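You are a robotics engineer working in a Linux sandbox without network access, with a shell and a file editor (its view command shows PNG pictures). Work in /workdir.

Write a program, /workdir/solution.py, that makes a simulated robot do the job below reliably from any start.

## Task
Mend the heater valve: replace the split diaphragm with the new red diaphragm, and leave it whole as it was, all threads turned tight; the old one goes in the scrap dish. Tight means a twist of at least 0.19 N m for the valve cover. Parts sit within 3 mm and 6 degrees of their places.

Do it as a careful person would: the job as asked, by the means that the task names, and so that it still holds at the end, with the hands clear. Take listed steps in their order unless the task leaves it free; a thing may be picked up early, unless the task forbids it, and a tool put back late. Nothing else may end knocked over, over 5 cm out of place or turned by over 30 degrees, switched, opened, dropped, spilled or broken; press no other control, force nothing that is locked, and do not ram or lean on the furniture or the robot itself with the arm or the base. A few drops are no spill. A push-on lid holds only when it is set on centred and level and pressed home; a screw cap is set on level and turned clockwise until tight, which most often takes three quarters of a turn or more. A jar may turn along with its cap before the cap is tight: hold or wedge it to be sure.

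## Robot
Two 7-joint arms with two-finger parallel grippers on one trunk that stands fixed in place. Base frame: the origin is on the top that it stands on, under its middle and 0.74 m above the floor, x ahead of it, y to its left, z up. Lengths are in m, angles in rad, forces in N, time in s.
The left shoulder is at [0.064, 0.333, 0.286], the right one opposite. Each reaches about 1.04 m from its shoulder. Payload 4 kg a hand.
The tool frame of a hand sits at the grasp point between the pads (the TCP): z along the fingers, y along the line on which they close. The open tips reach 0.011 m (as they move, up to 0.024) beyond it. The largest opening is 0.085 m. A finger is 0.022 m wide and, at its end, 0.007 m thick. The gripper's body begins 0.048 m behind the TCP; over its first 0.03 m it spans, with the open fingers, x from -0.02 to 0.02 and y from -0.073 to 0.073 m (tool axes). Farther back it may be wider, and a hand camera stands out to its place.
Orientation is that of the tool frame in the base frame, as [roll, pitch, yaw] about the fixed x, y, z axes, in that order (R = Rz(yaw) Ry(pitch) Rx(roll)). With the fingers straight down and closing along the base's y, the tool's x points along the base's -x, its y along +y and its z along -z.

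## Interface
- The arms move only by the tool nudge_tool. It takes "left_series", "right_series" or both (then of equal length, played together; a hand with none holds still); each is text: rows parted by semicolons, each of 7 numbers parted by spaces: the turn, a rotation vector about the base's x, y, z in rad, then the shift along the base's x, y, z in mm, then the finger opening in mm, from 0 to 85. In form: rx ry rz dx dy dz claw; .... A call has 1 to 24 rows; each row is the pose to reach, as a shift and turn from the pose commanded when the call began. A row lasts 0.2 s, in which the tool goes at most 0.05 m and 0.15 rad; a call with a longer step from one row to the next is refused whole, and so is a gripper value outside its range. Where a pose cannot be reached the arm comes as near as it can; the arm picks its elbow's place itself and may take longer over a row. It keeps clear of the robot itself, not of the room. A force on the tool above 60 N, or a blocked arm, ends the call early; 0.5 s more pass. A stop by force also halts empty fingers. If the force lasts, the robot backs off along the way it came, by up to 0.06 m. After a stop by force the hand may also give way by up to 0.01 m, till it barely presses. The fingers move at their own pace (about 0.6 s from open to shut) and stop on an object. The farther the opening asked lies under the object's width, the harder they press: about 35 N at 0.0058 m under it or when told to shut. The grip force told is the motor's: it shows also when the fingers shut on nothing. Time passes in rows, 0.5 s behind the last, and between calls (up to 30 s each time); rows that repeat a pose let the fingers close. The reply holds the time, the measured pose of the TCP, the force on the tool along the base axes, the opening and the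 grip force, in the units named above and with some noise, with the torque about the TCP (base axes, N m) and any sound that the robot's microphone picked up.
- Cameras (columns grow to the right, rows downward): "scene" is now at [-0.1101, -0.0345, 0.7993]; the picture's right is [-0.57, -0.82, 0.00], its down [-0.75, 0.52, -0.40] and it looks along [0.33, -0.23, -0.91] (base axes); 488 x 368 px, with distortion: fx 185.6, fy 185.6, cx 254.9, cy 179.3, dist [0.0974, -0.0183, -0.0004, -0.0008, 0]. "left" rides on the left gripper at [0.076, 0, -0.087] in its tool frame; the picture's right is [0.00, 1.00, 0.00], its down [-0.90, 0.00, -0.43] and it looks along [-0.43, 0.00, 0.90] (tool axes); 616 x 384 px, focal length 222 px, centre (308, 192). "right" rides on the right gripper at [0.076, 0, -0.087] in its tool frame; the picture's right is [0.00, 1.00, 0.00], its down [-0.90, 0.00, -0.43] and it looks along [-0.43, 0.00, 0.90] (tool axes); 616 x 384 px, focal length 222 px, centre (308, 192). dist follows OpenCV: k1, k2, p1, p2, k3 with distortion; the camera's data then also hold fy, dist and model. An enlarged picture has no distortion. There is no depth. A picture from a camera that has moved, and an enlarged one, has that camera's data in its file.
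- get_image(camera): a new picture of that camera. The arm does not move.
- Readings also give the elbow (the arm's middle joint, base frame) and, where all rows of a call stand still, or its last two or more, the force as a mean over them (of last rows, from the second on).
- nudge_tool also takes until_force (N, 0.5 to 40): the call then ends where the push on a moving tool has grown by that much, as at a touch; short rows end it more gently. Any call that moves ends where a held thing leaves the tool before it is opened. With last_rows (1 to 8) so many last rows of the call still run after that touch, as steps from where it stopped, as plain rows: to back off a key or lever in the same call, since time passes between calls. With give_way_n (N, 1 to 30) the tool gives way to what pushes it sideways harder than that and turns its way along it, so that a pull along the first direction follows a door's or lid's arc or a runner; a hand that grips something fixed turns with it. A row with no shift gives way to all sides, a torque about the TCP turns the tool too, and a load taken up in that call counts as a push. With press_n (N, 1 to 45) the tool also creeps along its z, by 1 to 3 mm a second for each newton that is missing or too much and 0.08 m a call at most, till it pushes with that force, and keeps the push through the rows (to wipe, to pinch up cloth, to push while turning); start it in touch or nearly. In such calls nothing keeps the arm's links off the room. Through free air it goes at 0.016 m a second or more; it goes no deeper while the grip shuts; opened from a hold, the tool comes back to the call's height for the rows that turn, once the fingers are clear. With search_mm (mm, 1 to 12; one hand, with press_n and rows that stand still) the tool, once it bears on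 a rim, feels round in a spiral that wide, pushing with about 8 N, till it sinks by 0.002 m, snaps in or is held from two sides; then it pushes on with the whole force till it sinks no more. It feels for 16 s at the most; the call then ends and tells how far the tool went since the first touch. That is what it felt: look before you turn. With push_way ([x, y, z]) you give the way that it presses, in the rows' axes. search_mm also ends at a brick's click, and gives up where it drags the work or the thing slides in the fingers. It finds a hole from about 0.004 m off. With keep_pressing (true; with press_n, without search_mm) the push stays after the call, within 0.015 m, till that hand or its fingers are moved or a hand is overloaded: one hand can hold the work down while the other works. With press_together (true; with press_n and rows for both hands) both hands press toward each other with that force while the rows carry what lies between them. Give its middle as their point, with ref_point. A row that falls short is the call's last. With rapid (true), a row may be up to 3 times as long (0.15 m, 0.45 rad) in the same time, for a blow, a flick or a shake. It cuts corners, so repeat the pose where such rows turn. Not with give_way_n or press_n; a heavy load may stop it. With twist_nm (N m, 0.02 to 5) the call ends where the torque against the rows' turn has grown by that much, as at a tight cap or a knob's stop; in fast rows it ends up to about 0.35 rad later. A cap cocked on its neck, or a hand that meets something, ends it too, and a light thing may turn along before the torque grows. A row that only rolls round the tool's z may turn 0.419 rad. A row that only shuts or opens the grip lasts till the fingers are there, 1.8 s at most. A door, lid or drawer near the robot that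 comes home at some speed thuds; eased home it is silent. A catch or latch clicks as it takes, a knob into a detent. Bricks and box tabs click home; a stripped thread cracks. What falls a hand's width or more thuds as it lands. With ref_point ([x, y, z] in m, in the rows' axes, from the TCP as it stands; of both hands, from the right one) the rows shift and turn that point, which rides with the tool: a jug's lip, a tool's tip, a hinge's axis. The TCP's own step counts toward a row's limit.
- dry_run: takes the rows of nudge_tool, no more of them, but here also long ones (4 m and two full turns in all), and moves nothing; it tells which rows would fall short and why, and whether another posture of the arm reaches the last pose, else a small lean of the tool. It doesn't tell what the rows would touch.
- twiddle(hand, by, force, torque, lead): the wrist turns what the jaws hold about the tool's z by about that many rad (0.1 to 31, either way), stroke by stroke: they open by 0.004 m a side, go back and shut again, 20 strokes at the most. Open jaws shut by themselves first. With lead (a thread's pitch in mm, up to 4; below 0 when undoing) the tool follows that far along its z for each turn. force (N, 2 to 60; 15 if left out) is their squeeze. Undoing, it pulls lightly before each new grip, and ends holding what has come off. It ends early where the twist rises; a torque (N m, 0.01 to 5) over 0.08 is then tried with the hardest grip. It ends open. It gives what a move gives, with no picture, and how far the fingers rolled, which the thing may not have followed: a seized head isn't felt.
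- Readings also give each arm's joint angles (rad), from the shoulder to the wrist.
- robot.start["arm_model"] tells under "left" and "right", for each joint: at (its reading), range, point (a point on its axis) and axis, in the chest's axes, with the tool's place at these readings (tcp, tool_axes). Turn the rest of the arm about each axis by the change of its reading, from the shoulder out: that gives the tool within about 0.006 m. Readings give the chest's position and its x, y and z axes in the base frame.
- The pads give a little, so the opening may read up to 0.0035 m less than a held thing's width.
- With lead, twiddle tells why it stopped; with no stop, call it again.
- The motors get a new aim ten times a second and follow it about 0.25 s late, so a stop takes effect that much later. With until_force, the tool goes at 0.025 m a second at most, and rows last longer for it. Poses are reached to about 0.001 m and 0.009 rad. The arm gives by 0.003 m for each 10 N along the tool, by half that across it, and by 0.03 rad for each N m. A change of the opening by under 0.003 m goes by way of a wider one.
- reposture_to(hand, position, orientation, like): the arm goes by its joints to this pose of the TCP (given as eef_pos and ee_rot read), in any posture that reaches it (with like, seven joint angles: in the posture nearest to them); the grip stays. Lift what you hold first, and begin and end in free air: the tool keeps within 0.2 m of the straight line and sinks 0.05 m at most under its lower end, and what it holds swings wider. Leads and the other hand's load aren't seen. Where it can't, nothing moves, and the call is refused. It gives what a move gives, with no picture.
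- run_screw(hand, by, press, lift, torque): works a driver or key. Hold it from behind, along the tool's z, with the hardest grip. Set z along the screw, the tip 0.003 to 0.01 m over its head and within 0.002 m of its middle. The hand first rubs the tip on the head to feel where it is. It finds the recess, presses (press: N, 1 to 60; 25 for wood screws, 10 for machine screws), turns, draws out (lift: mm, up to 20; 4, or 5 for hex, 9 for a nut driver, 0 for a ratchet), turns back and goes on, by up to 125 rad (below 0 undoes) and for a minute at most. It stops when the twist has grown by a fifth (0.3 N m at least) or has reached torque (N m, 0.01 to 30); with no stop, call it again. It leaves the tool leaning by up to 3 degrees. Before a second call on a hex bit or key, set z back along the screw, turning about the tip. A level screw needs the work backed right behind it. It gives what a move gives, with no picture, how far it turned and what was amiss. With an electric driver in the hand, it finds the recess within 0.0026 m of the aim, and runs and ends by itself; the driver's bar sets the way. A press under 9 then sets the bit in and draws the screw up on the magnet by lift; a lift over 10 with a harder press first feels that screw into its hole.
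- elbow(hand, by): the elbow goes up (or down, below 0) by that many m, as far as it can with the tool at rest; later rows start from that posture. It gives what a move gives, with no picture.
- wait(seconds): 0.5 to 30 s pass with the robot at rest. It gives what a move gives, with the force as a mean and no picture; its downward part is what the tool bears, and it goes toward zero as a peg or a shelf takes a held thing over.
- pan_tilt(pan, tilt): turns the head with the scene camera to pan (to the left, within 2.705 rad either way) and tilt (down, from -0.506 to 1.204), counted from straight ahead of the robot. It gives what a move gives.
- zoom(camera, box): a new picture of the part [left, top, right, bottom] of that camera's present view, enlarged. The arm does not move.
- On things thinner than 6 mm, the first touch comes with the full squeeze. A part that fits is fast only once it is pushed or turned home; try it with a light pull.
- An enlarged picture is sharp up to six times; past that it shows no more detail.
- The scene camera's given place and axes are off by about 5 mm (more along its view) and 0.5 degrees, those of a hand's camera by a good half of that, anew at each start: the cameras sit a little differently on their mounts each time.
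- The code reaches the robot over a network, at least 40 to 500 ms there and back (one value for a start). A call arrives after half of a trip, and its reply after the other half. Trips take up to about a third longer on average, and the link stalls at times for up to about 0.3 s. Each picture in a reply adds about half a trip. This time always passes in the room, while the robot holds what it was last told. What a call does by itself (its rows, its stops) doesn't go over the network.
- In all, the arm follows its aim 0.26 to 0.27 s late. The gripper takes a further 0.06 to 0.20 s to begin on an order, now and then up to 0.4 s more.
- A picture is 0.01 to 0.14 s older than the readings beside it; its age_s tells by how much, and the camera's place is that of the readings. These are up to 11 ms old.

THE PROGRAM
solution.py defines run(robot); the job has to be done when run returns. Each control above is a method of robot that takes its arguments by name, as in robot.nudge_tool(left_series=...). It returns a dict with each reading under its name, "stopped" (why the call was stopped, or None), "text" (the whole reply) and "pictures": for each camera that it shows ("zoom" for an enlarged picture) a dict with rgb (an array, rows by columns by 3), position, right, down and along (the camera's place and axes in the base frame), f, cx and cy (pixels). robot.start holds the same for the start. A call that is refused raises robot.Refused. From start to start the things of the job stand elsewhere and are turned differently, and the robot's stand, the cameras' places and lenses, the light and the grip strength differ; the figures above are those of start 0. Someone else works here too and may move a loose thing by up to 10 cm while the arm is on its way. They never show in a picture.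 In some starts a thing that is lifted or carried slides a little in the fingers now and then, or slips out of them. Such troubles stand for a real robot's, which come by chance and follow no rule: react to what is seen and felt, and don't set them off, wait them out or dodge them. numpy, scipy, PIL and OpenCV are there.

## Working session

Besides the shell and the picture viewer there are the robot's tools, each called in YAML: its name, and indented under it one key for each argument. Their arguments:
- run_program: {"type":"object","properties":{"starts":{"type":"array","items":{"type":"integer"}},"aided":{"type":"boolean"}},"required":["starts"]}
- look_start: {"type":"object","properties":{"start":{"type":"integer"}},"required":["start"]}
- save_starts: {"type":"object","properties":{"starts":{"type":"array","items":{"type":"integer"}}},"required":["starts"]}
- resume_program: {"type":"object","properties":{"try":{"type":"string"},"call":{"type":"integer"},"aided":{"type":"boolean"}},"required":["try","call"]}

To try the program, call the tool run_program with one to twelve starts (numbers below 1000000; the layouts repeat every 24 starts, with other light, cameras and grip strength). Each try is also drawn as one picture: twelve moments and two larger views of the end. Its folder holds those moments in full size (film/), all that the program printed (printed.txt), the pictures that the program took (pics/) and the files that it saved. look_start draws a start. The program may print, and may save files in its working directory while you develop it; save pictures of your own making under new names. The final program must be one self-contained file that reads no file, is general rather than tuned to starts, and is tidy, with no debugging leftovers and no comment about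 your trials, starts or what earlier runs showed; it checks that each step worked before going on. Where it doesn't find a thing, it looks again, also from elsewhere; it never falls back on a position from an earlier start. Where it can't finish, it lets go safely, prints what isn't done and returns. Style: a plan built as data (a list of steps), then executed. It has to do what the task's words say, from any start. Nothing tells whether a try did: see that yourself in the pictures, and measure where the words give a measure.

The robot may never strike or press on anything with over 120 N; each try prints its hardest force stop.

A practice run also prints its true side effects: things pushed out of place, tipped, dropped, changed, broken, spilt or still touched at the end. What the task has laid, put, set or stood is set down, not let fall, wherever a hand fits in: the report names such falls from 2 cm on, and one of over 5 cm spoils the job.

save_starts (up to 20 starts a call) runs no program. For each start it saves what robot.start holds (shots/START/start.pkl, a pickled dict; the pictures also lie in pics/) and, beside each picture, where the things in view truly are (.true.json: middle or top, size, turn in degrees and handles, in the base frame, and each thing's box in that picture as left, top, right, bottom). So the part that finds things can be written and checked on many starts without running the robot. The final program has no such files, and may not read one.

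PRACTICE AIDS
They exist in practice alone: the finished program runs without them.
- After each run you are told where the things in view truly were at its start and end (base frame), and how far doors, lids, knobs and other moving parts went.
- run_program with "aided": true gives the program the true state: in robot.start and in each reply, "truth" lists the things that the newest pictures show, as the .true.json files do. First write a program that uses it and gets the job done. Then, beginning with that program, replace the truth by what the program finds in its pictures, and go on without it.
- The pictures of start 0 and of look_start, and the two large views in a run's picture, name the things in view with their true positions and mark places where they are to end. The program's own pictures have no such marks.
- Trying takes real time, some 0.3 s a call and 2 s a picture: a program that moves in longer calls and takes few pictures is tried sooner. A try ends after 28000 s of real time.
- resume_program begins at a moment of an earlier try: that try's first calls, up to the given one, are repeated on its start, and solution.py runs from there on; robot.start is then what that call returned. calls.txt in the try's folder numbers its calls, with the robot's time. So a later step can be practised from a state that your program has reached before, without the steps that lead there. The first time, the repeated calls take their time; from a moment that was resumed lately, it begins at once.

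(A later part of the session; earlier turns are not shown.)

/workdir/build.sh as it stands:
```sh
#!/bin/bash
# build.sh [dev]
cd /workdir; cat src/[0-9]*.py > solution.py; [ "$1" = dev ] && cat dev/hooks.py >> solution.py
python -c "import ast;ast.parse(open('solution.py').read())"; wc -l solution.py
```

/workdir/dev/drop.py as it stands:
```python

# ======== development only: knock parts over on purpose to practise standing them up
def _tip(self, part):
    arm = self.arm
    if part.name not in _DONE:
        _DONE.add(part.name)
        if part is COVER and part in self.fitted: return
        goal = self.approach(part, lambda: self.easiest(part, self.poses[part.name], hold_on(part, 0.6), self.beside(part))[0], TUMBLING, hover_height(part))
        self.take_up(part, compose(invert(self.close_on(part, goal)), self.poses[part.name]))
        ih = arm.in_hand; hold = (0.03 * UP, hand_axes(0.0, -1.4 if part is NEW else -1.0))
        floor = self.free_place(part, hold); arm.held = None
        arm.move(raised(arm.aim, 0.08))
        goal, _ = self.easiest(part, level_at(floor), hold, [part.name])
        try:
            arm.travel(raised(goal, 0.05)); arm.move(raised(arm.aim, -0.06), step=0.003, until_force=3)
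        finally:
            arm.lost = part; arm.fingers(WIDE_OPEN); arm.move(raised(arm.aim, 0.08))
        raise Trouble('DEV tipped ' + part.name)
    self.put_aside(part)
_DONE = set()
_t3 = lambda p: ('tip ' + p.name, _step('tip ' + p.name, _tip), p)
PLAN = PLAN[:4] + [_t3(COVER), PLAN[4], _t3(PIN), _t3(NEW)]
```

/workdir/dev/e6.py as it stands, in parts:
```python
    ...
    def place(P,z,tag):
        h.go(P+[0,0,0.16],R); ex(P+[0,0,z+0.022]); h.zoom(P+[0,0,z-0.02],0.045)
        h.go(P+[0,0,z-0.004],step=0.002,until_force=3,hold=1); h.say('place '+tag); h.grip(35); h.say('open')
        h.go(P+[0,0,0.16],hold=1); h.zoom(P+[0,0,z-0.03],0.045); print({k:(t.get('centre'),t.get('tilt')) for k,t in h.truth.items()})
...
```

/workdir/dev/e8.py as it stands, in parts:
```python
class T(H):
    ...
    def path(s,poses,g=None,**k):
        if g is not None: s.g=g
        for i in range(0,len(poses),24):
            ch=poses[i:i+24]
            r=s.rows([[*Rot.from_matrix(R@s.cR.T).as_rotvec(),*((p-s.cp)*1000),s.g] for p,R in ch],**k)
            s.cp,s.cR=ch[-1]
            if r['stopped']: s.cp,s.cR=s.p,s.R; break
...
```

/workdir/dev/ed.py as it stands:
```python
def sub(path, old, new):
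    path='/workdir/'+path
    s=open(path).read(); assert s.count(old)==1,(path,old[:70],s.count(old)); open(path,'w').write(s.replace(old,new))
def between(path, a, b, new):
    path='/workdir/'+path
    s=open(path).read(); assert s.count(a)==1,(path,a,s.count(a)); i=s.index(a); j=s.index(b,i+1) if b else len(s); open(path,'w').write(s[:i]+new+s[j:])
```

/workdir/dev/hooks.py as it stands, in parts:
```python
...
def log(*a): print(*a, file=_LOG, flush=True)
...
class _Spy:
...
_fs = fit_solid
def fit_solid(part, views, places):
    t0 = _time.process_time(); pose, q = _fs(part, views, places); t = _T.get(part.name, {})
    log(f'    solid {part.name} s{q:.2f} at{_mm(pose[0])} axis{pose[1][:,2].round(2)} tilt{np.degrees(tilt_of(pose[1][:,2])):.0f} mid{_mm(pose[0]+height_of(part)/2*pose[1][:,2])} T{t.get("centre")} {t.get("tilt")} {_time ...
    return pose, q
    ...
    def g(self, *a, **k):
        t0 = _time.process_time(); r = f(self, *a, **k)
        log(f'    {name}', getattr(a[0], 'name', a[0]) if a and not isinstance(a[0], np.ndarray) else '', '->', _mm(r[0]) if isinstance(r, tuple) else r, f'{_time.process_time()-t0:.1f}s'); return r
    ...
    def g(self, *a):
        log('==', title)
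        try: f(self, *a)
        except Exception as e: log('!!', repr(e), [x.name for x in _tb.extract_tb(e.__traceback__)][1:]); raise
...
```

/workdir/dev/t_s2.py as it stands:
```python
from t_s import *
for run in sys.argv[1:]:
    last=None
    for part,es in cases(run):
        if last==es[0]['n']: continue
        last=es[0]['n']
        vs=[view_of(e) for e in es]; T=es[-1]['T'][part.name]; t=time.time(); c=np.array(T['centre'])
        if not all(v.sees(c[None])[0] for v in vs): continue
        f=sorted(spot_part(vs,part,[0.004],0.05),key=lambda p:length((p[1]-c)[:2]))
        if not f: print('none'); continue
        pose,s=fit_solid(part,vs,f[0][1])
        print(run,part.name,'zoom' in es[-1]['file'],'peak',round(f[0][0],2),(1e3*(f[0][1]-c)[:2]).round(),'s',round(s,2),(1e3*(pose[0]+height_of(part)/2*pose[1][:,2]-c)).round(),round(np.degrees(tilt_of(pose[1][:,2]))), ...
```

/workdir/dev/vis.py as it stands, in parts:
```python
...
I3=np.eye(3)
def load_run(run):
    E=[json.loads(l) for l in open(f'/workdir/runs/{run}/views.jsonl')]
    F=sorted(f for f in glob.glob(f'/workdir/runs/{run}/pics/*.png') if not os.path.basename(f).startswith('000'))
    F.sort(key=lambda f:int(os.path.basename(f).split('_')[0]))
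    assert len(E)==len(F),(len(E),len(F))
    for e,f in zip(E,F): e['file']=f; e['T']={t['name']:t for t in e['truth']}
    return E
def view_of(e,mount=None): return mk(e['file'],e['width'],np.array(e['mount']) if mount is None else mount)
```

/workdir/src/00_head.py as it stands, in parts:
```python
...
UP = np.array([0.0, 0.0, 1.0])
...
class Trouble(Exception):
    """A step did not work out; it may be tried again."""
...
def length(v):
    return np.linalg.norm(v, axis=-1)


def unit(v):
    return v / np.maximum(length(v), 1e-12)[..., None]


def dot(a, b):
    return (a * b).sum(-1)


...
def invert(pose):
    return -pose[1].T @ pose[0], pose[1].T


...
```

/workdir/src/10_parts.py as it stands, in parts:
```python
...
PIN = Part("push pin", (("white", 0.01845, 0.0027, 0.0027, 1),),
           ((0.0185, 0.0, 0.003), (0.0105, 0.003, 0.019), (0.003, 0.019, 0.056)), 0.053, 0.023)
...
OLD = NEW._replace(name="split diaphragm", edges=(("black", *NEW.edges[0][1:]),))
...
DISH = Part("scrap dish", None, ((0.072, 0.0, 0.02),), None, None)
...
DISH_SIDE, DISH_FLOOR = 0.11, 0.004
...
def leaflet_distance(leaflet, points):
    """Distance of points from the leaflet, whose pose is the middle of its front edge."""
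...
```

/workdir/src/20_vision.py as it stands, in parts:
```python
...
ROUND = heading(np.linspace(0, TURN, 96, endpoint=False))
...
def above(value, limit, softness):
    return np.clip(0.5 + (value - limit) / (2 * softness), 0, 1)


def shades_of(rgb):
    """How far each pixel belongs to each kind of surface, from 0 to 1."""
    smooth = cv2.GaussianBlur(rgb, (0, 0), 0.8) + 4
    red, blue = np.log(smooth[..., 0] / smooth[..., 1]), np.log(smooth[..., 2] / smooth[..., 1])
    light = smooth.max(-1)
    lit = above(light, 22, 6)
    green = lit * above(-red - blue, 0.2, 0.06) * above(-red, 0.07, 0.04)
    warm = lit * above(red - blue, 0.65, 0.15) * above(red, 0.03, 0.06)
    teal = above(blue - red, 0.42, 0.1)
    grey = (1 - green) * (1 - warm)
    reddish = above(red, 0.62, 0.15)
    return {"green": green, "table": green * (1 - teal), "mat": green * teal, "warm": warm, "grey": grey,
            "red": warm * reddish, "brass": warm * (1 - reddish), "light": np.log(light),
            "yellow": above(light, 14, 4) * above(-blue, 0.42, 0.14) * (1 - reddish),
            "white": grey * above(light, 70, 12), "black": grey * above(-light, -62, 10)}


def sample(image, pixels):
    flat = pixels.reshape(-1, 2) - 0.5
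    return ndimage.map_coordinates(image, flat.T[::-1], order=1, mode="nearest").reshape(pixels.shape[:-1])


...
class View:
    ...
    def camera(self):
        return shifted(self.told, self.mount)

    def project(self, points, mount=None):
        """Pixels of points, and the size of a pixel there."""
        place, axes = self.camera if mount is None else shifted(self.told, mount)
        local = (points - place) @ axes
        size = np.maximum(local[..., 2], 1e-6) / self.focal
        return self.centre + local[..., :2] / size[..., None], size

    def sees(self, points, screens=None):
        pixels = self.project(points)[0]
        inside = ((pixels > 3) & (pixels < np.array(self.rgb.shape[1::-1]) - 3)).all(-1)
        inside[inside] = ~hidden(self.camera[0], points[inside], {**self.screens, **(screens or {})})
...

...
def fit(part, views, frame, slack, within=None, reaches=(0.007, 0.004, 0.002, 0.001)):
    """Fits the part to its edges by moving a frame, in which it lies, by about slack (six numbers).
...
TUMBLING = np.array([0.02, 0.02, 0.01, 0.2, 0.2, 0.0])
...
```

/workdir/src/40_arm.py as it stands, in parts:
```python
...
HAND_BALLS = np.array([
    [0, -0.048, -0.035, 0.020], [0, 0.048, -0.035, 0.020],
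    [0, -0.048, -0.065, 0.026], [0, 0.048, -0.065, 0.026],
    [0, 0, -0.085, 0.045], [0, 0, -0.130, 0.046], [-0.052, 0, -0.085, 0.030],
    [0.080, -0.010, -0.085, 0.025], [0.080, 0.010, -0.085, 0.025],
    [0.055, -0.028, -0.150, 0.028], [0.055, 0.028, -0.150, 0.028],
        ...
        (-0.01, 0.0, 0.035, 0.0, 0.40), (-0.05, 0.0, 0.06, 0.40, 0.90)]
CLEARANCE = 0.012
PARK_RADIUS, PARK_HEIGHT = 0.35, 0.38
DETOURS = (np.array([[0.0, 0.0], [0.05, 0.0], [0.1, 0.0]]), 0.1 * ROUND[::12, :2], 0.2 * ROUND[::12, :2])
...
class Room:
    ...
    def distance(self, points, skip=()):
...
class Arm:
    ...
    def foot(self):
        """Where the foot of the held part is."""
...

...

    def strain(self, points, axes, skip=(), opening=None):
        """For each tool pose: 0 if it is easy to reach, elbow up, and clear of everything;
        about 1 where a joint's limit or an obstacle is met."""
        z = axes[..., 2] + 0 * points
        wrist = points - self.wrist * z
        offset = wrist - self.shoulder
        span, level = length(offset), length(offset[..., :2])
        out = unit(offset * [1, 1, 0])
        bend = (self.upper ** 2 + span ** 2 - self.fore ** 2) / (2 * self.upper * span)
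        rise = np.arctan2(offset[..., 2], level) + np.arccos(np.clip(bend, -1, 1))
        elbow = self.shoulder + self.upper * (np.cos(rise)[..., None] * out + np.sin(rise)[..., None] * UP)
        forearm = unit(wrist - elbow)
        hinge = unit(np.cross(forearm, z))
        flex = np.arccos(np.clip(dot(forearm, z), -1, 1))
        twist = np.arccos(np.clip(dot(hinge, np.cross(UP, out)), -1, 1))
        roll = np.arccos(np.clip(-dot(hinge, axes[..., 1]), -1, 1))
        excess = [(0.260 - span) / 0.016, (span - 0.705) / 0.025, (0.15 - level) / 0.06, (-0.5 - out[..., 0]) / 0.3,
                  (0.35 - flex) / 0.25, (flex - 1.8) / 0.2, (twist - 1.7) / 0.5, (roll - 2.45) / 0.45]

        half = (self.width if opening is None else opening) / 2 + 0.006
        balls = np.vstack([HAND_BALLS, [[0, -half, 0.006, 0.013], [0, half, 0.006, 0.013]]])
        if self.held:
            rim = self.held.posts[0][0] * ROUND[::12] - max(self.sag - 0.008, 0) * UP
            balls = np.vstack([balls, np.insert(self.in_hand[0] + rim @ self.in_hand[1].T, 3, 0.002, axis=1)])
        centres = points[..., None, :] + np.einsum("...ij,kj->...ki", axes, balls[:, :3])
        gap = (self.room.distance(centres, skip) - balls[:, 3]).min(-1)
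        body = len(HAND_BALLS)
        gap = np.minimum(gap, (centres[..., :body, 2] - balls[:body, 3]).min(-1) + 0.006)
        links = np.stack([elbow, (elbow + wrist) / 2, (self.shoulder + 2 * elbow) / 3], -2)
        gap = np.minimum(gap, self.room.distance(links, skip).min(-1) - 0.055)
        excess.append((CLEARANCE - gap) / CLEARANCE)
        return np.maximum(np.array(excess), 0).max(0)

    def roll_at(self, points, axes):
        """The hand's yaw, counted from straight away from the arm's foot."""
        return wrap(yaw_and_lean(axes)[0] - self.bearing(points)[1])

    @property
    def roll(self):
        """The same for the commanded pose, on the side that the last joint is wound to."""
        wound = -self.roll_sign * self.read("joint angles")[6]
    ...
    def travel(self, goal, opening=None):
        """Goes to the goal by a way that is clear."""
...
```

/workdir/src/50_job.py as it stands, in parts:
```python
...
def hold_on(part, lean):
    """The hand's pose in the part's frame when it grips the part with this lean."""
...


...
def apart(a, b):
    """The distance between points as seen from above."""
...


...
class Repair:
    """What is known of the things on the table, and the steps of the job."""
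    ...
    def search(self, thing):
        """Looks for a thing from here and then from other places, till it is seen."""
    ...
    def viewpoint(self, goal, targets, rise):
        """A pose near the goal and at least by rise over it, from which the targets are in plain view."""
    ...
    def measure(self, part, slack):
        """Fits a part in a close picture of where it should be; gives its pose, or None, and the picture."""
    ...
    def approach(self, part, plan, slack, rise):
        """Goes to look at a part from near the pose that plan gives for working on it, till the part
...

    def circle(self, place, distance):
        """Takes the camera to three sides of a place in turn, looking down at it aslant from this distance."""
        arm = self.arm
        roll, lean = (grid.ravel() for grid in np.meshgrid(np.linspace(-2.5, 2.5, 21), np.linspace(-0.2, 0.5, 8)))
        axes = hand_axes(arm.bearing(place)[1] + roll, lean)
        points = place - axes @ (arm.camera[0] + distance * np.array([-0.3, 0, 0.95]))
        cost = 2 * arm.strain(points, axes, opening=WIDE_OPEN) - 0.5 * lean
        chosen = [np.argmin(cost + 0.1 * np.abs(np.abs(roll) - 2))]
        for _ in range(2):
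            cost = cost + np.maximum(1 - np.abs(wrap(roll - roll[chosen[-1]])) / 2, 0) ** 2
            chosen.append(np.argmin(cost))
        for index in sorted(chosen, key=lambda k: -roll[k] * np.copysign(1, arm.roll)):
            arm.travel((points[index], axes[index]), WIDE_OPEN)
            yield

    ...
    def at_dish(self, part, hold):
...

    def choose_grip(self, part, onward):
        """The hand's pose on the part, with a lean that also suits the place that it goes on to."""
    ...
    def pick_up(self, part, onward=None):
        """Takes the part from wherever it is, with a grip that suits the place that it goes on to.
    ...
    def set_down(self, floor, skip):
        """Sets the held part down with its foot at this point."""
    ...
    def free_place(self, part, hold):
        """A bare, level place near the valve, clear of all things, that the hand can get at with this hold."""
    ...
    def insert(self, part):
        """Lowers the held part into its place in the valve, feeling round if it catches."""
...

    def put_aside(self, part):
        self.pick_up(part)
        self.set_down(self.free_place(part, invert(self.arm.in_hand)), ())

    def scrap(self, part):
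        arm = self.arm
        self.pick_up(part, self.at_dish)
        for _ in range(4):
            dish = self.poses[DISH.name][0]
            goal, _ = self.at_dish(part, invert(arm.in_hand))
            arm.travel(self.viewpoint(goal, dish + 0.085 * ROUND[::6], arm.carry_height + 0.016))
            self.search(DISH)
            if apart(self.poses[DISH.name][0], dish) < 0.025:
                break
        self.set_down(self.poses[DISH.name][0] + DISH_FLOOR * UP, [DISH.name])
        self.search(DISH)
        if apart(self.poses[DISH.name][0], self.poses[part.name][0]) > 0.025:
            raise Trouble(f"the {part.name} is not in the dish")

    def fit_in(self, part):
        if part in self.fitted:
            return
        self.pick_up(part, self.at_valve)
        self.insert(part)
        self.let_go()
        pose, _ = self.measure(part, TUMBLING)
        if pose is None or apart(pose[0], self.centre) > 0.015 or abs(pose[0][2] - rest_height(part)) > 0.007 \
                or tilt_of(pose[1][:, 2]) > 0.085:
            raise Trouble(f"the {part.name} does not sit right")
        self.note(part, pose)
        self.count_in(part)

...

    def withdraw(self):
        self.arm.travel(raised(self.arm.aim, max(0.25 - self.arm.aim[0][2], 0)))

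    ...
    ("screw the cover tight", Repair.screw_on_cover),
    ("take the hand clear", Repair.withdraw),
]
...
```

View /tmp/m.png

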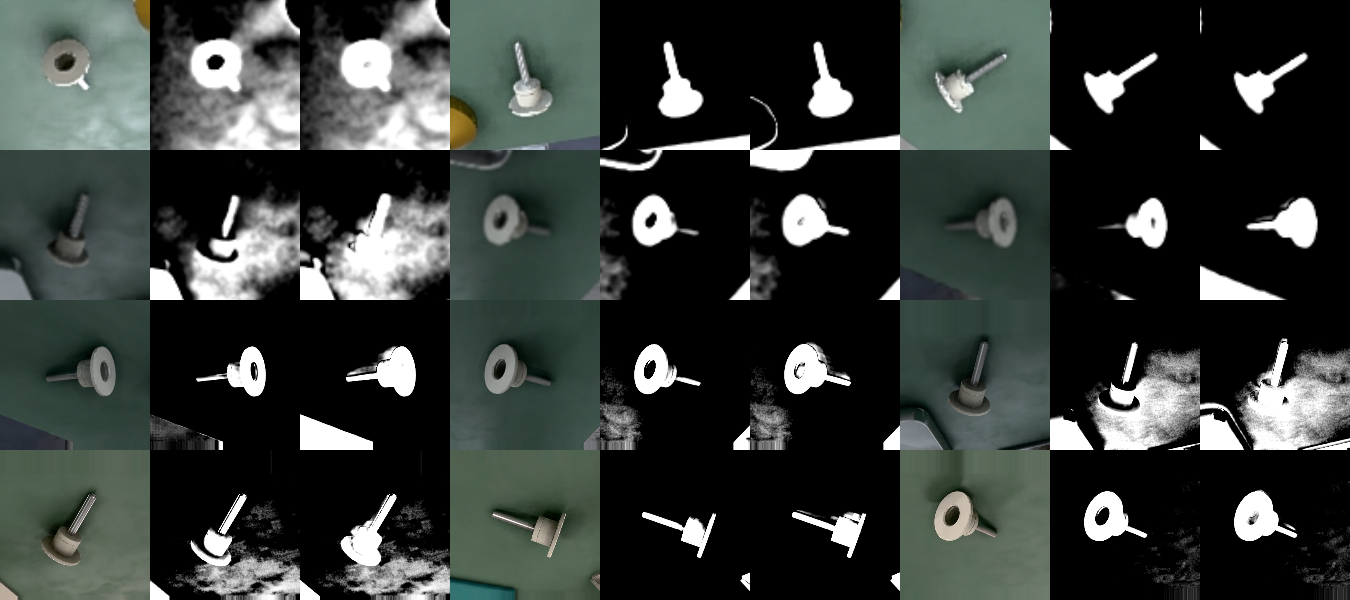

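```bash
cd /workdir/dev; python - <<'E'
from t_s import *
import glob
for run in sorted(os.path.basename(d) for d in glob.glob('/workdir/runs/01[378]_*')+glob.glob('/workdir/runs/022_*')):
    try: E=load_run(run)
    except Exception as x: continue
    P=[];Tb=[];S=[];PB=[];SB=[];PL=[]
    for e in E:
        T=e['T'].get('push pin')
        if not T or 'tool' not in e: continue
        c=np.array(T['centre'])
        if c[2]>0.04 or T['tilt']>3 or e['held']=='push pin': continue
        v=view_of(e); foot=c-0.028*UP
        sm=cv2.GaussianBlur(v.rgb,(0,0),0.8)+4; red=np.log(sm[...,0]/sm[...,1]); blue=np.log(sm[...,2]/sm[...,1])
        pts=foot+0.003*UP+0.015*ROUND; ok=v.sees(pts)
        if ok.sum()<60 or v.project(foot)[1]>0.0007: continue
        px=v.project(pts[ok])[0]; P.append(np.percentile(sample(red,px),[15,50])); PB.append(np.median(sample(blue,px))); PL.append(np.percentile(sample(sm.max(-1),px),15))
        pts=np.vstack([foot+r*ROUND for r in(0.03,0.04)]); ok=v.sees(pts)
        if ok.sum()>20:
            px=v.project(pts[ok])[0]; r=sample(red,px); Tb.append(np.median(r)); S.append(np.percentile(r,85)); SB.append(np.median(sample(blue,px)))
    if P: print(run,len(P),'pin red',np.min(P,0).round(2),'blue',np.round([min(PB),max(PB)],2),'light',round(min(PL)),'| table red',np.round([min(Tb),max(Tb),max(S)],2),'blue',np.round([min(SB),max(SB)],2))
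E
```

```text
017_start37 3 pin red [-0.57  0.03] blue [-0.06 -0.06] light 105 | table red [-0.78 -0.66 -0.61] blue [0.02 0.02]
018_start48 2 pin red [0.05 0.06] blue [-0.13 -0.11] light 122 | table red [-0.2  -0.2  -0.17] blue [-0.21 -0.19]
018_start49 3 pin red [0.04 0.05] blue [-0.12 -0.1 ] light 83 | table red [-0.35 -0.27 -0.25] blue [-0.29 -0.22]
018_start50 2 pin red [-0.    0.01] blue [-0.05 -0.05] light 119 | table red [-0.24 -0.23 -0.2 ] blue [-0.11 -0.1 ]
018_start51 2 pin red [-0.    0.01] blue [-0.08 -0.07] light 99 | table red [-0.31 -0.27 -0.24] blue [-0.18 -0.15]
018_start52 2 pin red [0.06 0.07] blue [-0.14 -0.1 ] light 87 | table red [-0.21 -0.2  -0.19] blue [-0.22 -0.19]
018_start53 2 pin red [0.01 0.02] blue [-0.09 -0.08] light 100 | table red [-0.25 -0.23 -0.21] blue [-0.16 -0.15]
018_start54 2 pin red [0.02 0.04] blue [-0.04 -0.04] light 107 | table red [-0.25 -0.25 -0.2 ] blue [-0.1  -0.09]
018_start55 2 pin red [-0.03 -0.02] blue [-0.05 -0.04] light 74 | table red [-0.34 -0.31 -0.29] blue [-0.12 -0.12]
018_start56 6 pin red [0.01 0.03] blue [-0.08 -0.06] light 116 | table red [-0.2  -0.18  1.03] blue [-0.13 -0.12]
018_start58 2 pin red [0.04 0.06] blue [-0.09 -0.09] light 110 | table red [-0.19 -0.17 -0.15] blue [-0.17 -0.15]
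018_start59 4 pin red [0.05 0.06] blue [-0.15 -0.13] light 97 | table red [-0.26 -0.24 -0.12] blue [-0.27 -0.24]
022_start50 2 pin red [0.   0.01] blue [-0.06 -0.05] light 104 | table red [-0.22 -0.21 -0.09] blue [-0.11 -0.11]
022_start55 2 pin red [-0.02 -0.01] blue [-0.04 -0.04] light 61 | table red [-0.29 -0.27 -0.12] blue [-0.1  -0.09]
022_start58 2 pin red [0.05 0.06] blue [-0.09 -0.09] light 146 | table red [-0.18 -0.18 -0.16] blue [-0.16 -0.15]
```

```bash
cd /workdir; cat > dev/t_pin.py <<'E'
from t_s import *
Q=[]
for run in sorted(os.path.basename(d) for d in glob.glob('/workdir/runs/018_*')+glob.glob('/workdir/runs/022_*')):
    q=[]
    for e in load_run(run):
        T=e['T'].get('push pin')
        if not T or T['tilt']>3 or 'zoom' not in e['file'] or 'valve cover' in e['fitted'] or e['held']=='valve cover': continue
        v=view_of(e); foot=np.array(T['centre'])-0.028*UP
        if v.sees(foot+0.018*ROUND).sum()<50: continue
        p,a=fit(PIN,[v],(foot+[0.002,-0.002,0.001],I3),TUMBLING); q.append(round(a,2))
    print(run[-2:],min(q),round(np.mean(q),2),end=' | ')
print()
E
cd dev; python t_pin.py; cd ..; python - <<'E'
import sys; sys.path.insert(0,'dev')
from ed import *
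sub('src/20_vision.py','''"white": grey * above(light, 70, 12),''','''"white": (1 - warm) * above(red, -0.07, 0.035) * above(light, 60, 12),
           ''')
E
cd dev; python t_pin.py; python t_s2.py 021_start52 022_start50 022_start55 022_start58 | grep pin
```

```text
48 0.0 0.81 | 49 0.0 0.84 | 50 0.0 0.83 | 51 0.0 0.83 | 52 0.0 0.54 | 53 0.0 0.84 | 54 0.0 0.82 | 55 0.01 0.83 | 56 0.08 0.82 | 57 0.0 0.04 | 58 0.0 0.84 | 59 0.0 0.79 | 50 0.74 0.89 | 48 0.0 0.81 | 49 0.0 0.84 | 50 0.0 0.83 | 51 0.0 0.83 | 52 0.0 0.54 | 53 0.0 0.84 | 54 0.0 0.83 | 55 0.01 0.83 | 56 0.08 0.81 | 57 0.0 0.04 | 58 0.0 0.84 | 59 0.0 0.79 | 50 0.74 0.89 | 021_start52 push pin False peak 0.49 [ -4. -20.] s 0.65 [0. 0. 1.] 106 107 2.1
021_start52 push pin True peak 0.4 [  0. -20.] s 0.63 [1. 1. 0.] 105 107 2.0
022_start50 push pin False peak 0.51 [  2. -23.] s 0.61 [-1.  0. -0.] 107 107 1.4
022_start50 push pin False peak 0.51 [  2. -23.] s 0.62 [-0.  1. -0.] 108 107 1.6
022_start50 push pin False peak 0.51 [  2. -23.] s 0.61 [-1.  0. -0.] 108 107 1.5
022_start55 push pin False peak 0.44 [17.  6.] s 0.55 [-0.  1. -0.] 108 107 1.8
022_start55 push pin False peak 0.46 [17. 10.] s 0.55 [-1.  1. -0.] 107 107 1.9
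022_start55 push pin True peak 0.36 [17.  6.] s 0.63 [-2.  0.  0.] 104 107 1.8
022_start55 push pin False peak 0.43 [ 13. -13.] s 0.55 [-1.  1.  0.] 110 107 2.1
022_start55 push pin False peak 0.4 [ 13. -13.] s 0.49 [-0.  1.  1.] 109 107 2.0Traceback (most recent call last):
  File "/workdir/dev/t_pin.py", line 11, in <module>
    print(run[-2:],min(q),round(np.mean(q),2),end=' | ')
                   ~~~^^^
ValueError: min() iterable argument is empty
Traceback (most recent call last):
  File "/workdir/dev/t_pin.py", line 11, in <module>
    print(run[-2:],min(q),round(np.mean(q),2),end=' | ')
                   ~~~^^^
ValueError: min() iterable argument is empty
```

```bash
cd /workdir; sed -i 's/def fit_solid(part, views, places)/def fit_solid(part, views, places)/' dev/hooks.py; ./build.sh dev; cat dev/drop.py >> solution.py; python -m pyflakes solution.py 2>/dev/null | head
```

```text
1674 solution.py
```

run_program:
  starts: [49,52,53,55]
  aided: true

```text
start 49: the program ran to its end; ended at 731 s after 378 calls; force stops 0; side effects: none; picture: runs/023_start49/film.png
truly, at the start (base frame, m): heater valve middle [0.354, -0.272, 0.028], turned -43.0 degrees; red diaphragm middle [0.159, -0.088, 0.017], turned -103.0 degrees; push pin middle [0.354, -0.272, 0.081], turned -43.0 degrees; valve cover middle [0.354, -0.272, 0.072], turned -43.0 degrees; scrap top [0.412, -0.454, 0.004], turned -37.0 degrees; heater valve leaflet middle [0.487, -0.122, 0.133], turned -47.0 degrees; scrap dish middle [0.412, -0.454, 0.01], turned -37.0 degrees
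truly, at the end (base frame, m): heater valve middle [0.355, -0.272, 0.028], turned -43.0 degrees; red diaphragm middle [0.168, -0.148, 0.017], turned 147.0 degrees; valve cover middle [0.389, -0.63, 0.027], turned -97.0 degrees; split diaphragm middle [0.355, -0.272, 0.059], turned -42.0 degrees; repair mat middle [0.114, -0.142, 0.004], turned -46.0 degrees; heater valve leaflet middle [0.487, -0.122, 0.133], turned -47.0 degrees; scrap dish middle [0.412, -0.454, 0.01], turned -37.0 degrees
unscrew the cover: the valve cover slipped out of the fingers
unscrew the cover: the valve cover does not come away
tip valve cover: DEV tipped valve cover
tip valve cover: the valve cover could not be measured
tip push pin: DEV tipped push pin
tip push pin: the push pin is not between the fingers
tip red diaphragm: the arm did not get there (stopped in row 14 (right hand): the held thing left the tool; the commanded pose is now the measured one)
The valve is mended.

start 52: the program ran to its end; ended at 496 s after 273 calls; force stops 0; side effects: none; picture: runs/023_start52/film.png
truly, at the start (base frame, m): heater valve middle [0.183, 0.26, 0.028], turned -172.0 degrees; red diaphragm middle [0.277, 0.514, 0.017], turned -70.0 degrees; valve cover middle [0.183, 0.26, 0.072], turned -172.0 degrees; scrap top [0.066, 0.116, 0.004], turned -135.0 degrees; heater valve leaflet middle [0.323, 0.081, 0.133], turned -133.0 degrees; repair mat middle [0.3, 0.501, 0.004], turned -104.0 degrees; scrap dish middle [0.066, 0.116, 0.01], turned -135.0 degrees
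truly, at the end (base frame, m): heater valve middle [0.184, 0.26, 0.028], turned -171.0 degrees; red diaphragm middle [0.432, 0.407, 0.009], turned -87.0 degrees; push pin middle [0.151, 0.389, 0.028], turned -82.0 degrees; valve cover middle [0.311, 0.33, 0.027], turned 105.0 degrees; split diaphragm middle [0.184, 0.26, 0.059], turned -171.0 degrees; scrap top [0.066, 0.116, 0.004], turned -135.0 degrees; repair mat middle [0.3, 0.501, 0.004], turned -104.0 degrees; heater valve leaflet middle [0.323, 0.081, 0.133], turned -133.0 degrees
tip valve cover: the valve cover is not between the fingers
tip push pin: DEV tipped push pin
tip push pin: the push pin could not be measured
tip red diaphragm: there is no clear way
The valve is mended.

start 53: the program ran to its end; ended at 815 s after 420 calls; force stops 0; side effects: none; picture: runs/023_start53/film.png
truly, at the start (base frame, m): heater valve middle [0.298, 0.168, 0.028], turned 154.0 degrees; red diaphragm middle [0.467, 0.214, 0.017], turned -131.0 degrees; push pin middle [0.298, 0.168, 0.081], turned 154.0 degrees; valve cover middle [0.298, 0.168, 0.072], turned 154.0 degrees; scrap top [0.13, 0.159, 0.004], turned 170.0 degrees; heater valve leaflet middle [0.364, -0.104, 0.133], turned 161.0 degrees; repair mat middle [0.548, 0.234, 0.004], turned 177.0 degrees; scrap dish middle [0.13, 0.159, 0.01], turned 170.0 degrees
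truly, at the end (base frame, m): heater valve middle [0.297, 0.167, 0.028], turned 155.0 degrees; red diaphragm middle [0.491, 0.209, 0.017], turned -32.0 degrees; push pin middle [0.487, 0.092, 0.028], turned 165.0 degrees; valve cover middle [0.37, 0.33, 0.027], turned -179.0 degrees; split diaphragm middle [0.297, 0.166, 0.059], turned 154.0 degrees; scrap top [0.13, 0.159, 0.004], turned 170.0 degrees; repair mat middle [0.548, 0.234, 0.004], turned 177.0 degrees; heater valve leaflet middle [0.357, -0.114, 0.133], turned 163.0 degrees; scrap dish middle [0.13, 0.159, 0.01], turned 170.0 degrees
tip valve cover: DEV tipped valve cover
tip valve cover: the valve cover could not be measured
tip push pin: DEV tipped push pin
tip push pin: the push pin could not be measured
tip red diaphragm: DEV tipped red diaphragm
tip red diaphragm: the fingers did not get the red diaphragm
The valve is mended.

start 55: the program ran to its end; ended at 633 s after 322 calls; force stops 0; side effects: none; picture: runs/023_start55/film.png
truly, at the start (base frame, m): heater valve middle [0.338, -0.289, 0.028], turned -31.0 degrees; red diaphragm middle [0.251, -0.198, 0.015], turned 76.0 degrees; push pin middle [0.338, -0.289, 0.081], turned -31.0 degrees; valve cover middle [0.338, -0.289, 0.072], turned -31.0 degrees; scrap top [0.408, -0.471, 0.004], turned -42.0 degrees; heater valve leaflet middle [0.423, -0.078, 0.133], turned -51.0 degrees; scrap dish middle [0.408, -0.471, 0.01], turned -42.0 degrees
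truly, at the end (base frame, m): heater valve middle [0.337, -0.289, 0.028], turned -30.0 degrees; red diaphragm middle [0.171, -0.151, 0.017], turned 61.0 degrees; push pin middle [0.49, -0.37, 0.028], turned 21.0 degrees; valve cover middle [0.571, -0.429, 0.027], turned -67.0 degrees; split diaphragm middle [0.337, -0.289, 0.059], turned -31.0 degrees; repair mat middle [0.131, -0.166, 0.004], turned -45.0 degrees; heater valve leaflet middle [0.423, -0.078, 0.133], turned -51.0 degrees; scrap dish middle [0.408, -0.471, 0.01], turned -42.0 degrees
tip valve cover: DEV tipped valve cover
tip valve cover: the valve cover is not between the fingers
tip push pin: DEV tipped push pin
tip push pin: the push pin could not be measured
tip red diaphragm: there is no clear way
The valve is mended.
```

```bash
cd /workdir; cat > dev/moved.py <<'E'
import sys,json,glob,numpy as np
for d in sorted(glob.glob(f'/workdir/runs/{sys.argv[1]}*')):
    last={}
    for l in open(d+'/views.jsonl'):
        e=json.loads(l)
        for t in e['truth']:
            if t['name'] in('heater valve leaflet','scrap dish','repair mat','heater valve'):
                c=np.array(t['centre'])
                if t['name'] in last and np.linalg.norm(c-last[t['name']][0])>0.0025: print(d[-11:],t['name'],last[t['name']][1],'->',e['n'],((c-last[t['name']][0])*1000).round())
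                last[t['name']]=(c,e['n'])
E
python dev/moved.py 023; python dev/moved.py 022;  python dev/moved.py 020; python dev/moved.py 018
```

```text
023_start53 heater valve leaflet 323 -> 334 [-6. -8.  0.]
020_start55 scrap dish 132 -> 143 [-16.  -5.   0.]
018_start48 heater valve 29 -> 62 [ 2. -2.  0.]
018_start52 heater valve 161 -> 167 [10. -3.  0.]
018_start56 heater valve 125 -> 133 [-3.  2.  0.]
018_start57 heater valve 120 -> 128 [3. 0. 0.]
018_start57 heater valve 144 -> 152 [-3.  2.  0.]
```

```bash
cd /workdir; grep -E '^  (32[0-9]|33[0-5]) ' runs/023_start53/log.txt | sed -E "s/, /,/g; s/'//g; s/nudge //; s/M\[[^]]*\]//" | cut -c1-190; ls runs/023_start53/pics | grep -E '^(32|33)' | grep png | tr '\n' ' '
```

```text
  320 l x2  t636.5 p[467.4,219.7,43.1] y90 l35.4 F[-0.1,0.5,0.5]   w0.0141 g38.8 q[0.3,0.9,0.7,2.0,-1.3,1.2,-0.3] 
  321 l x6 {until_force: 9} t638.3 p[467.7,218.5,55.1] y90 l35.4 F[-0.2,-0.2,0.0]   w0.0141 g38.9 q[0.3,0.8,0.7,2.0,-1.3,1.2,-0.3] 
  322 l x1  t639.2 p[467.4,218.4,54.8] y90 l35.4 F[0.3,0.8,-0.1]  foot[467.5,211.1,22.1] w0.0141 g39.4 q[0.3,0.8,0.7,2.0,-1.3,1.2,-0.3] 
  323 get_image left
  324 l x2  t641.6 p[471.1,221.4,133.7] y90 l35.3 F[0.3,-0.7,-1.2]   w0.0141 g38.4 q[0.3,0.7,0.8,2.0,-1.1,1.3,-0.5] 
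  325 l x18  t646.3 p[509.9,266.8,90.2] y98 l-80.1 F[-0.4,0.3,-0.5]   w0.0141 g38.7 q[1.1,1.7,1.3,1.1,-0.2,1.6,-1.9] 
  326 l x1  t647.1 p[509.2,271.1,88.0] y97 l-80.1 F[-0.5,0.1,0.1]   w0.0141 g38.4 q[1.1,1.7,1.3,1.2,-0.2,1.6,-1.9] 
  327 l x20 {until_force: 3} t650.9 p[510.2,271.2,45.6] y97 l-80.0 F[-0.4,-0.6,-0.2]   w0.0141 g38.6 q[1.1,1.7,1.3,1.1,-0.2,1.6,-1.9] STOP stopped in row 16 (left hand): the force on the too
  328 l x2  t652.6 p[510.4,271.3,46.0] y97 l-80.2 F[-0.8,-0.2,0.7]   w0.0851 g0.1 q[1.1,1.7,1.3,1.1,-0.2,1.6,-1.9] 
  329 l x2  t653.7 p[511.0,272.7,126.3] y97 l-80.0 F[-0.2,1.2,-0.3]   w0.0851 g0.0 q[1.1,1.6,1.3,1.2,-0.1,1.6,-1.8] 
  330 l x2  t654.7 p[511.0,272.5,125.6] y97 l-80.3 F[0.3,-0.9,0.5]   w0.0851 g0.0 q[1.1,1.6,1.3,1.2,-0.1,1.6,-1.8] 
  331 l x5  t656.4 p[510.6,272.9,171.4] y97 l-80.2 F[0.2,-0.2,-0.3]   w0.0851 g0.1 q[1.1,1.5,1.3,1.2,-0.1,1.6,-1.8] 
  332 l x16  t660.5 p[505.8,302.6,73.7] y97 l-0.4 F[0.5,0.4,0.4]   w0.0851 g0.0 q[0.7,0.8,0.9,1.8,-0.8,0.9,-1.0] 
  333 l x1  t661.4 p[507.0,306.0,70.5] y97 l-0.0 F[-0.1,0.0,-0.4]   w0.0851 g0.0 q[0.6,0.8,0.9,1.8,-0.8,0.9,-1.0] 
  334 zoom left
  335 get_image left
320_left.png 323_left.png 326_left.png 330_zoom.png 333_zoom.png 336_zoom.png 338_zoom.png 
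```

```bash
cd /workdir; python - <<'E'
import sys; sys.path.insert(0,'dev')
from ed import *
A='src/40_arm.py'; J='src/50_job.py'
between(A,'    def strain(self','    def roll_at(self','''    def strain(self, points, axes, skip=(), opening=None):
        """For each tool pose: 0 if it is easy to reach, elbow up, and clear of everything;
        about 1 where a joint's limit or an obstacle is met."""
        z = axes[..., 2] + 0 * points
        wrist = points - self.wrist * z
        offset = wrist - self.shoulder
        span, level = length(offset), length(offset[..., :2])
        out = unit(offset * [1, 1, 0])
        across = np.cross(UP, out)
        bend = np.arccos(np.clip((self.upper ** 2 + span ** 2 - self.fore ** 2) / (2 * self.upper * span), -1, 1))
        rise = np.arctan2(offset[..., 2], level) + bend
        elbow = self.shoulder + self.upper * (np.cos(rise)[..., None] * out + np.sin(rise)[..., None] * UP)
        forearm = unit(wrist - elbow)
        hinge = unit(np.cross(forearm, z))
        flex, twist, roll = np.arccos(np.clip([dot(forearm, z), dot(hinge, across), -dot(hinge, axes[..., 1])], -1, 1))

        links = np.stack([elbow, (elbow + wrist) / 2, (self.shoulder + 2 * elbow) / 3], -2)
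        gap = np.minimum(self.hand_gap(points, axes, skip, opening), self.room.distance(links, skip).min(-1) - LINK_RADIUS)
        if self.room.leaflet is not None:
            # Behind a leaning hand the elbow may swing out and down by as much.
            for way in (-1, 1):
                swing = way * length(z[..., :2])[..., None] * across - (1 + z[..., 2:]) * UP
                swung = elbow + self.upper * np.sin(bend)[..., None] * swing
                links = np.stack([swung, (swung + wrist) / 2], -2)
                gap = np.minimum(gap, leaflet_distance(self.room.leaflet, links).min(-1) - LINK_RADIUS)

        excess = [(0.260 - span) / 0.016, (span - 0.705) / 0.025, (0.15 - level) / 0.06, (-0.5 - out[..., 0]) / 0.3,
                  (0.35 - flex) / 0.25, (flex - 1.8) / 0.2, (twist - 1.7) / 0.5, (roll - 2.45) / 0.45, 1 - gap / CLEARANCE]
        return np.maximum(excess, 0).max(0)

    def hand_gap(self, points, axes, skip, opening):
        """For each tool pose, how far the hand and what it holds keep from the obstacles and the table."""
        half = (self.width if opening is None else opening) / 2 + 0.006
        balls = np.vstack([HAND_BALLS, [[0, -half, 0.006, 0.013], [0, half, 0.006, 0.013]]])
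        if self.held:
            rim = self.held.posts[0][0] * ROUND[::12] - max(self.sag - 0.008, 0) * UP
            balls = np.vstack([balls, np.insert(self.in_hand[0] + rim @ self.in_hand[1].T, 3, 0.002, axis=1)])
        centres = points[..., None, :] + np.einsum("...ij,kj->...ki", axes, balls[:, :3])
        over_table = centres[..., :len(HAND_BALLS), 2] - HAND_BALLS[:, 3] + 0.006
        return np.minimum((self.room.distance(centres, skip) - balls[:, 3]).min(-1), over_table.min(-1))

''')
sub(A,'CLEARANCE = 0.012\n','LINK_RADIUS, CLEARANCE = 0.055, 0.012\n')

sub(J,'''    def withdraw(self):
''','''    def check_scrap(self):
        """Looks into the dish for the split diaphragm, which may have been moved since."""
        self.tries = 0
        self.approach(OLD, lambda: self.choose_grip(OLD, None), TUMBLING, 0.1)
        self.search(DISH)
        if apart(self.poses[DISH.name][0], self.poses[OLD.name][0]) > 0.03:
            self.scrap(OLD)

    def withdraw(self):
''') if False else None
E
./build.sh dev; python dev/fake.py
```

```text
1682 solution.py
[0.277 0.039 0.181] [-143.899   28.648] 0.0
9.7 12.5 10.9 10.9 9.0 4.9 2.1 3.7 9.1 11.3 8.8 9.6 8.2 2.9 0.0 0.0 8.4 9.9 9.1 [ 0.359 -0.022  0.181] [20.501 28.648] 0.0
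7.9 11.0 11.3 11.3 11.7 10.8 7.1 3.3 0.1 1.1 7.1 8.6 9.0 11.6 6.5 0.8 0.0 0.0 5.2 
```

```bash
cd /workdir/dev; python - <<'E'
from t_s import *
ims=[]
for run in sorted(os.path.basename(d) for d in glob.glob('/workdir/runs/018_*')):
    for e in load_run(run):
        T=e['T'].get('split diaphragm')
        if not T or T['centre'][2]>0.02 or e['held']: continue
        v=view_of(e); foot=np.array(T['centre'])-0.009*UP
        if v.sees(foot+0.028*ROUND).sum()<50 or v.project(foot)[1]>0.001: continue
        L=np.exp(v.shades['light']); g=lambda r:np.percentile(sample(L,v.project((foot+0.003*UP+r*ROUND)[v.sees(foot+r*ROUND)])[0]),[10,50,90]).round()
        p,a=fit(OLD,[v],(foot+[0.002,-0.002,0.001],I3),TUMBLING)
        print(run,e['n'],'old',g(0.022),'dish',g(0.034),'median',np.median(L).round(),'q',round(a,2),((p[0]-foot)*1e3).round(1))
        t=np.arange(-0.08,0.08,0.0008); r,d,_=v.camera[1].T; px=v.project(foot+t[:,None,None]*d+t[:,None]*r)[0]
        ims.append(np.vstack([np.stack([sample(v.rgb[...,k],px) for k in range(3)],-1),np.repeat(255*sample(v.shades['black'],px)[...,None],3,2)])); break
ims+= [ims[0]*0]*(12-len(ims))
cv2.imwrite('/tmp/m.png',np.vstack([np.hstack(ims[:6]),np.hstack(ims[6:12])])[...,::-1].astype(np.uint8))
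E
```

```text
018_start48 121 old [13. 24. 31.] dish [218. 259. 259.] median 88.0 q 0.85 [ 3.2 -0.3  0.7]
018_start49 106 old [ 9. 12. 15.] dish [ 43.  89. 102.] median 74.0 q 0.72 [ 1.4  0.1 -0.2]
018_start50 109 old [18. 21. 30.] dish [ 99. 135. 146.] median 113.0 q 0.88 [-0.4  0.7 -0.3]
018_start51 111 old [ 7.  9. 13.] dish [ 72. 121. 136.] median 91.0 q 0.68 [-2.   1.6  1. ]
018_start52 105 old [12. 15. 17.] dish [ 73. 122. 136.] median 58.0 q 0.83 [3.8 0.8 0.3]
018_start53 116 old [11. 14. 18.] dish [102. 140. 150.] median 94.0 q 0.92 [ 0.7 -0.9 -1.2]
018_start54 103 old [ 8. 13. 16.] dish [102. 169. 259.] median 76.0 q 0.73 [ 0.3 -1.5 -0.3]
018_start55 109 old [ 6.  8. 10.] dish [42. 76. 85.] median 61.0 q 0.54 [-0.3  2.8  1.9]
018_start56 112 old [21. 31. 42.] dish [120. 137. 155.] median 144.0 q 0.98 [ 0.7  0.6 -0.4]
018_start58 114 old [12. 14. 19.] dish [101. 132. 150.] median 97.0 q 1.0 [ 1.4 -0.1 -0. ]
018_start59 103 old [ 8.  9. 12.] dish [43. 58. 73.] median 57.0 q 0.26 [ 12.7 -11.9  13.6]
```

View /tmp/m.png

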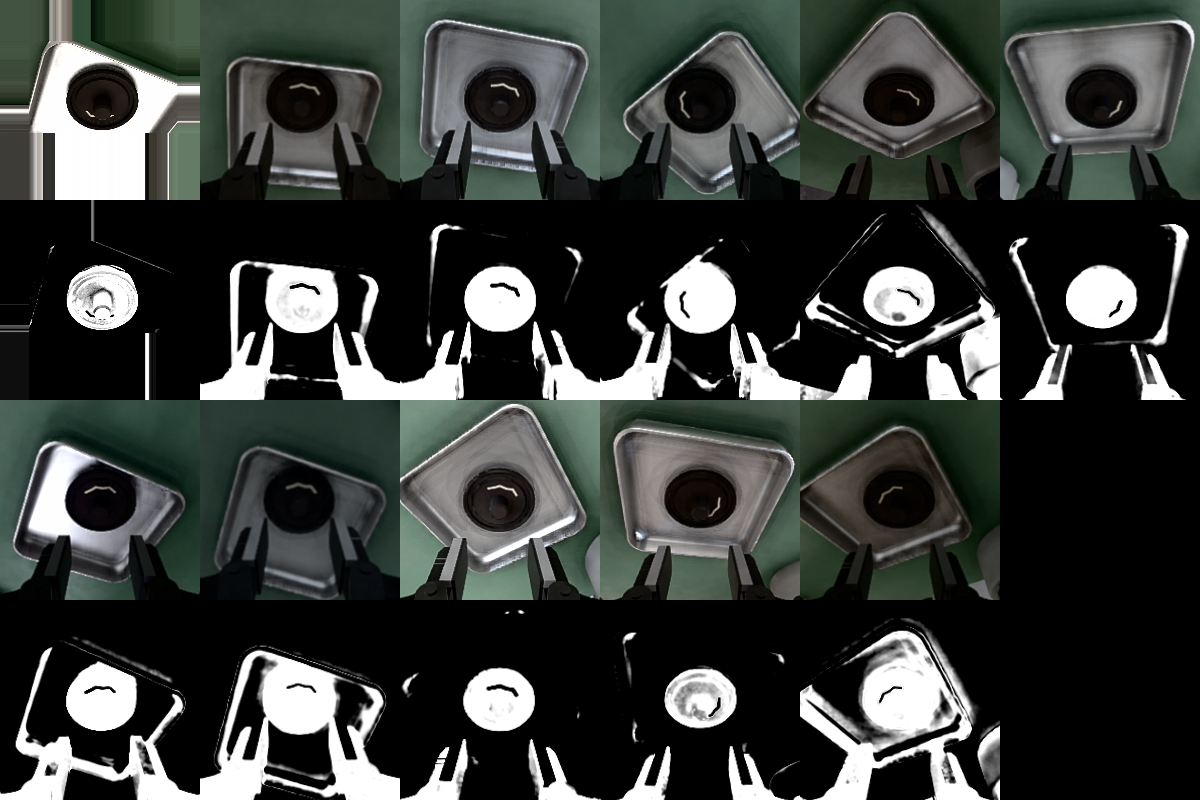

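```bash
cd /workdir/dev; cat > t_b.py <<'E'
from t_s import *
R={}
for run in sorted(os.path.basename(d) for d in glob.glob('/workdir/runs/018_*')):
    for e in load_run(run):
        T=e['T'].get('split diaphragm')
        if not T or T['tilt']>4 or 'push pin' in e['fitted'] or 'red diaphragm' in e['fitted'] or (e['held'] and e['held']!='split diaphragm'): continue
        v=view_of(e); foot=np.array(T['centre'])-0.009*UP
        if v.sees(foot+0.028*ROUND).sum()<50 or v.project(foot)[1]>0.001: continue
        kind='hand' if e['held'] else 'dish' if foot[2]<0.02 else 'valve'
        if kind=='valve' and 'split diaphragm' not in e['fitted']: continue
        S=v.shades; L=S['light']; var={'old':S['black']}
        for f in(0.33,0.42):
            d=above(np.log(np.clip(f*np.percentile(np.exp(L),70),18,60)),L,0.25)
            var[f'A{f}']=d; var[f'B{f}']=d*(1-S['green']); var[f'C{f}']=d*S['grey']
        for k,m in var.items():
            S['black']=m; p,a=fit(OLD,[v],(foot+[0.002,-0.002,0.001],I3),TUMBLING); R.setdefault((kind,k),[]).append((a,length(p[0]-foot)*1e3))
for k in sorted(R): r=np.array(R[k]); print(k,len(r),'q',np.percentile(r[:,0],[0,10,50]).round(2),'err',np.percentile(r[:,1],[50,90,100]).round(1))
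E
python t_b.py
```

```text
('dish', 'A0.33') 14 q [0.7  0.78 0.94] err [1.5 2.9 3.6]
('dish', 'A0.42') 14 q [0.73 0.76 0.9 ] err [1.4 3.  3.4]
('dish', 'B0.33') 14 q [0.7  0.78 0.94] err [1.5 2.9 3.6]
('dish', 'B0.42') 14 q [0.73 0.76 0.9 ] err [1.4 3.  3.4]
('dish', 'C0.33') 14 q [0.7  0.78 0.94] err [1.5 2.9 3.6]
('dish', 'C0.42') 14 q [0.73 0.76 0.92] err [1.4 2.9 3.4]
('dish', 'old') 14 q [0.26 0.58 0.84] err [ 2.3  3.7 22.1]
('hand', 'A0.33') 27 q [0.73 0.82 0.98] err [1.6 2.3 3.3]
('hand', 'A0.42') 27 q [0.68 0.88 1.  ] err [1.3 2.3 2.4]
('hand', 'B0.33') 27 q [0.73 0.82 0.98] err [1.6 2.3 3.5]
('hand', 'B0.42') 27 q [0.82 0.87 0.98] err [1.4 2.3 2.5]
('hand', 'C0.33') 27 q [0.73 0.82 0.98] err [1.6 2.3 3.5]
('hand', 'C0.42') 27 q [0.82 0.85 0.98] err [1.4 2.3 2.5]
('hand', 'old') 27 q [0.46 0.69 0.93] err [1.4 2.3 8.3]
('valve', 'A0.33') 22 q [0.71 0.93 0.98] err [2.8 3.5 4.6]
('valve', 'A0.42') 22 q [0.88 0.93 0.98] err [3.  4.8 6.1]
('valve', 'B0.33') 22 q [0.71 0.93 0.98] err [2.8 3.5 4.6]
('valve', 'B0.42') 22 q [0.88 0.93 0.98] err [3.  4.8 6.1]
('valve', 'C0.33') 22 q [0.74 0.78 0.97] err [2.6 3.6 5. ]
('valve', 'C0.42') 22 q [0.74 0.84 0.99] err [2.3 3.5 3.8]
('valve', 'old') 22 q [0.74 0.84 0.99] err [2.4 3.6 3.8]
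```

```bash
cd /workdir; python - <<'E'
import sys; sys.path.insert(0,'dev')
from ed import *
A='src/40_arm.py'; J='src/50_job.py'; V='src/20_vision.py'
sub(V,'''"black": grey * above(-light, -62, 10)}''','''"black": (1 - green) * above(np.log(dark), np.log(light), 0.25)}''')
sub(V,'''    lit = above(light, 22, 6)
''','''    lit, dark = above(light, 22, 6), np.clip(0.4 * np.percentile(light, 70), 18, 60)
''')
between(J,'    def put_aside(self','    def fit_in(self','''    def put_aside(self, part):
        self.pick_up(part)
        self.set_down(self.free_place(part, invert(self.arm.in_hand)), ())
        if self.measure(part, TUMBLING)[0] is None:
            raise Trouble(f"the {part.name} is not seen where it was set down")

    def scrap(self, part):
        arm = self.arm
        if self.lies_in_dish(part):
            return
        self.pick_up(part, self.at_dish)
        dish = self.view_dish(part, invert(arm.in_hand), arm.carry_height + 0.016)
        self.set_down(dish + DISH_FLOOR * UP, [DISH.name])
        if not self.lies_in_dish(part):
            raise Trouble(f"the {part.name} is not in the dish")

''')
sub(J,'''    def circle(self, place''','''    def view_dish(self, part, hold, rise):
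        """Goes to look at the whole dish, till it is found where it was expected; gives its place."""
        for _ in range(4):
            expected = self.poses[DISH.name][0]
            self.arm.travel(self.viewpoint(self.at_dish(part, hold)[0], expected + 0.085 * ROUND[::6], rise))
            self.search(DISH)
            if apart(self.poses[DISH.name][0], expected) < 0.025:
                return self.poses[DISH.name][0]
        raise Trouble("the dish could not be measured")

    def lies_in_dish(self, part):
        """Looks whether the part lies in the dish, if it may."""
        if self.arm.held or apart(self.poses[part.name][0], self.poses[DISH.name][0]) > DISH_SIDE:
            return False
        dish = self.view_dish(part, hold_on(part, 0.0), 0.08)
        pose, _ = self.measure(part, TUMBLING)
        return pose is not None and apart(pose[0], dish) < 0.025

    def circle(self, place''')
sub(J,'''    ("take the hand clear"''','''    ("see that the split diaphragm is still in the dish", Repair.scrap, OLD),
    ("take the hand clear"''')
E
./build.sh dev
```

```text
1698 solution.py
```

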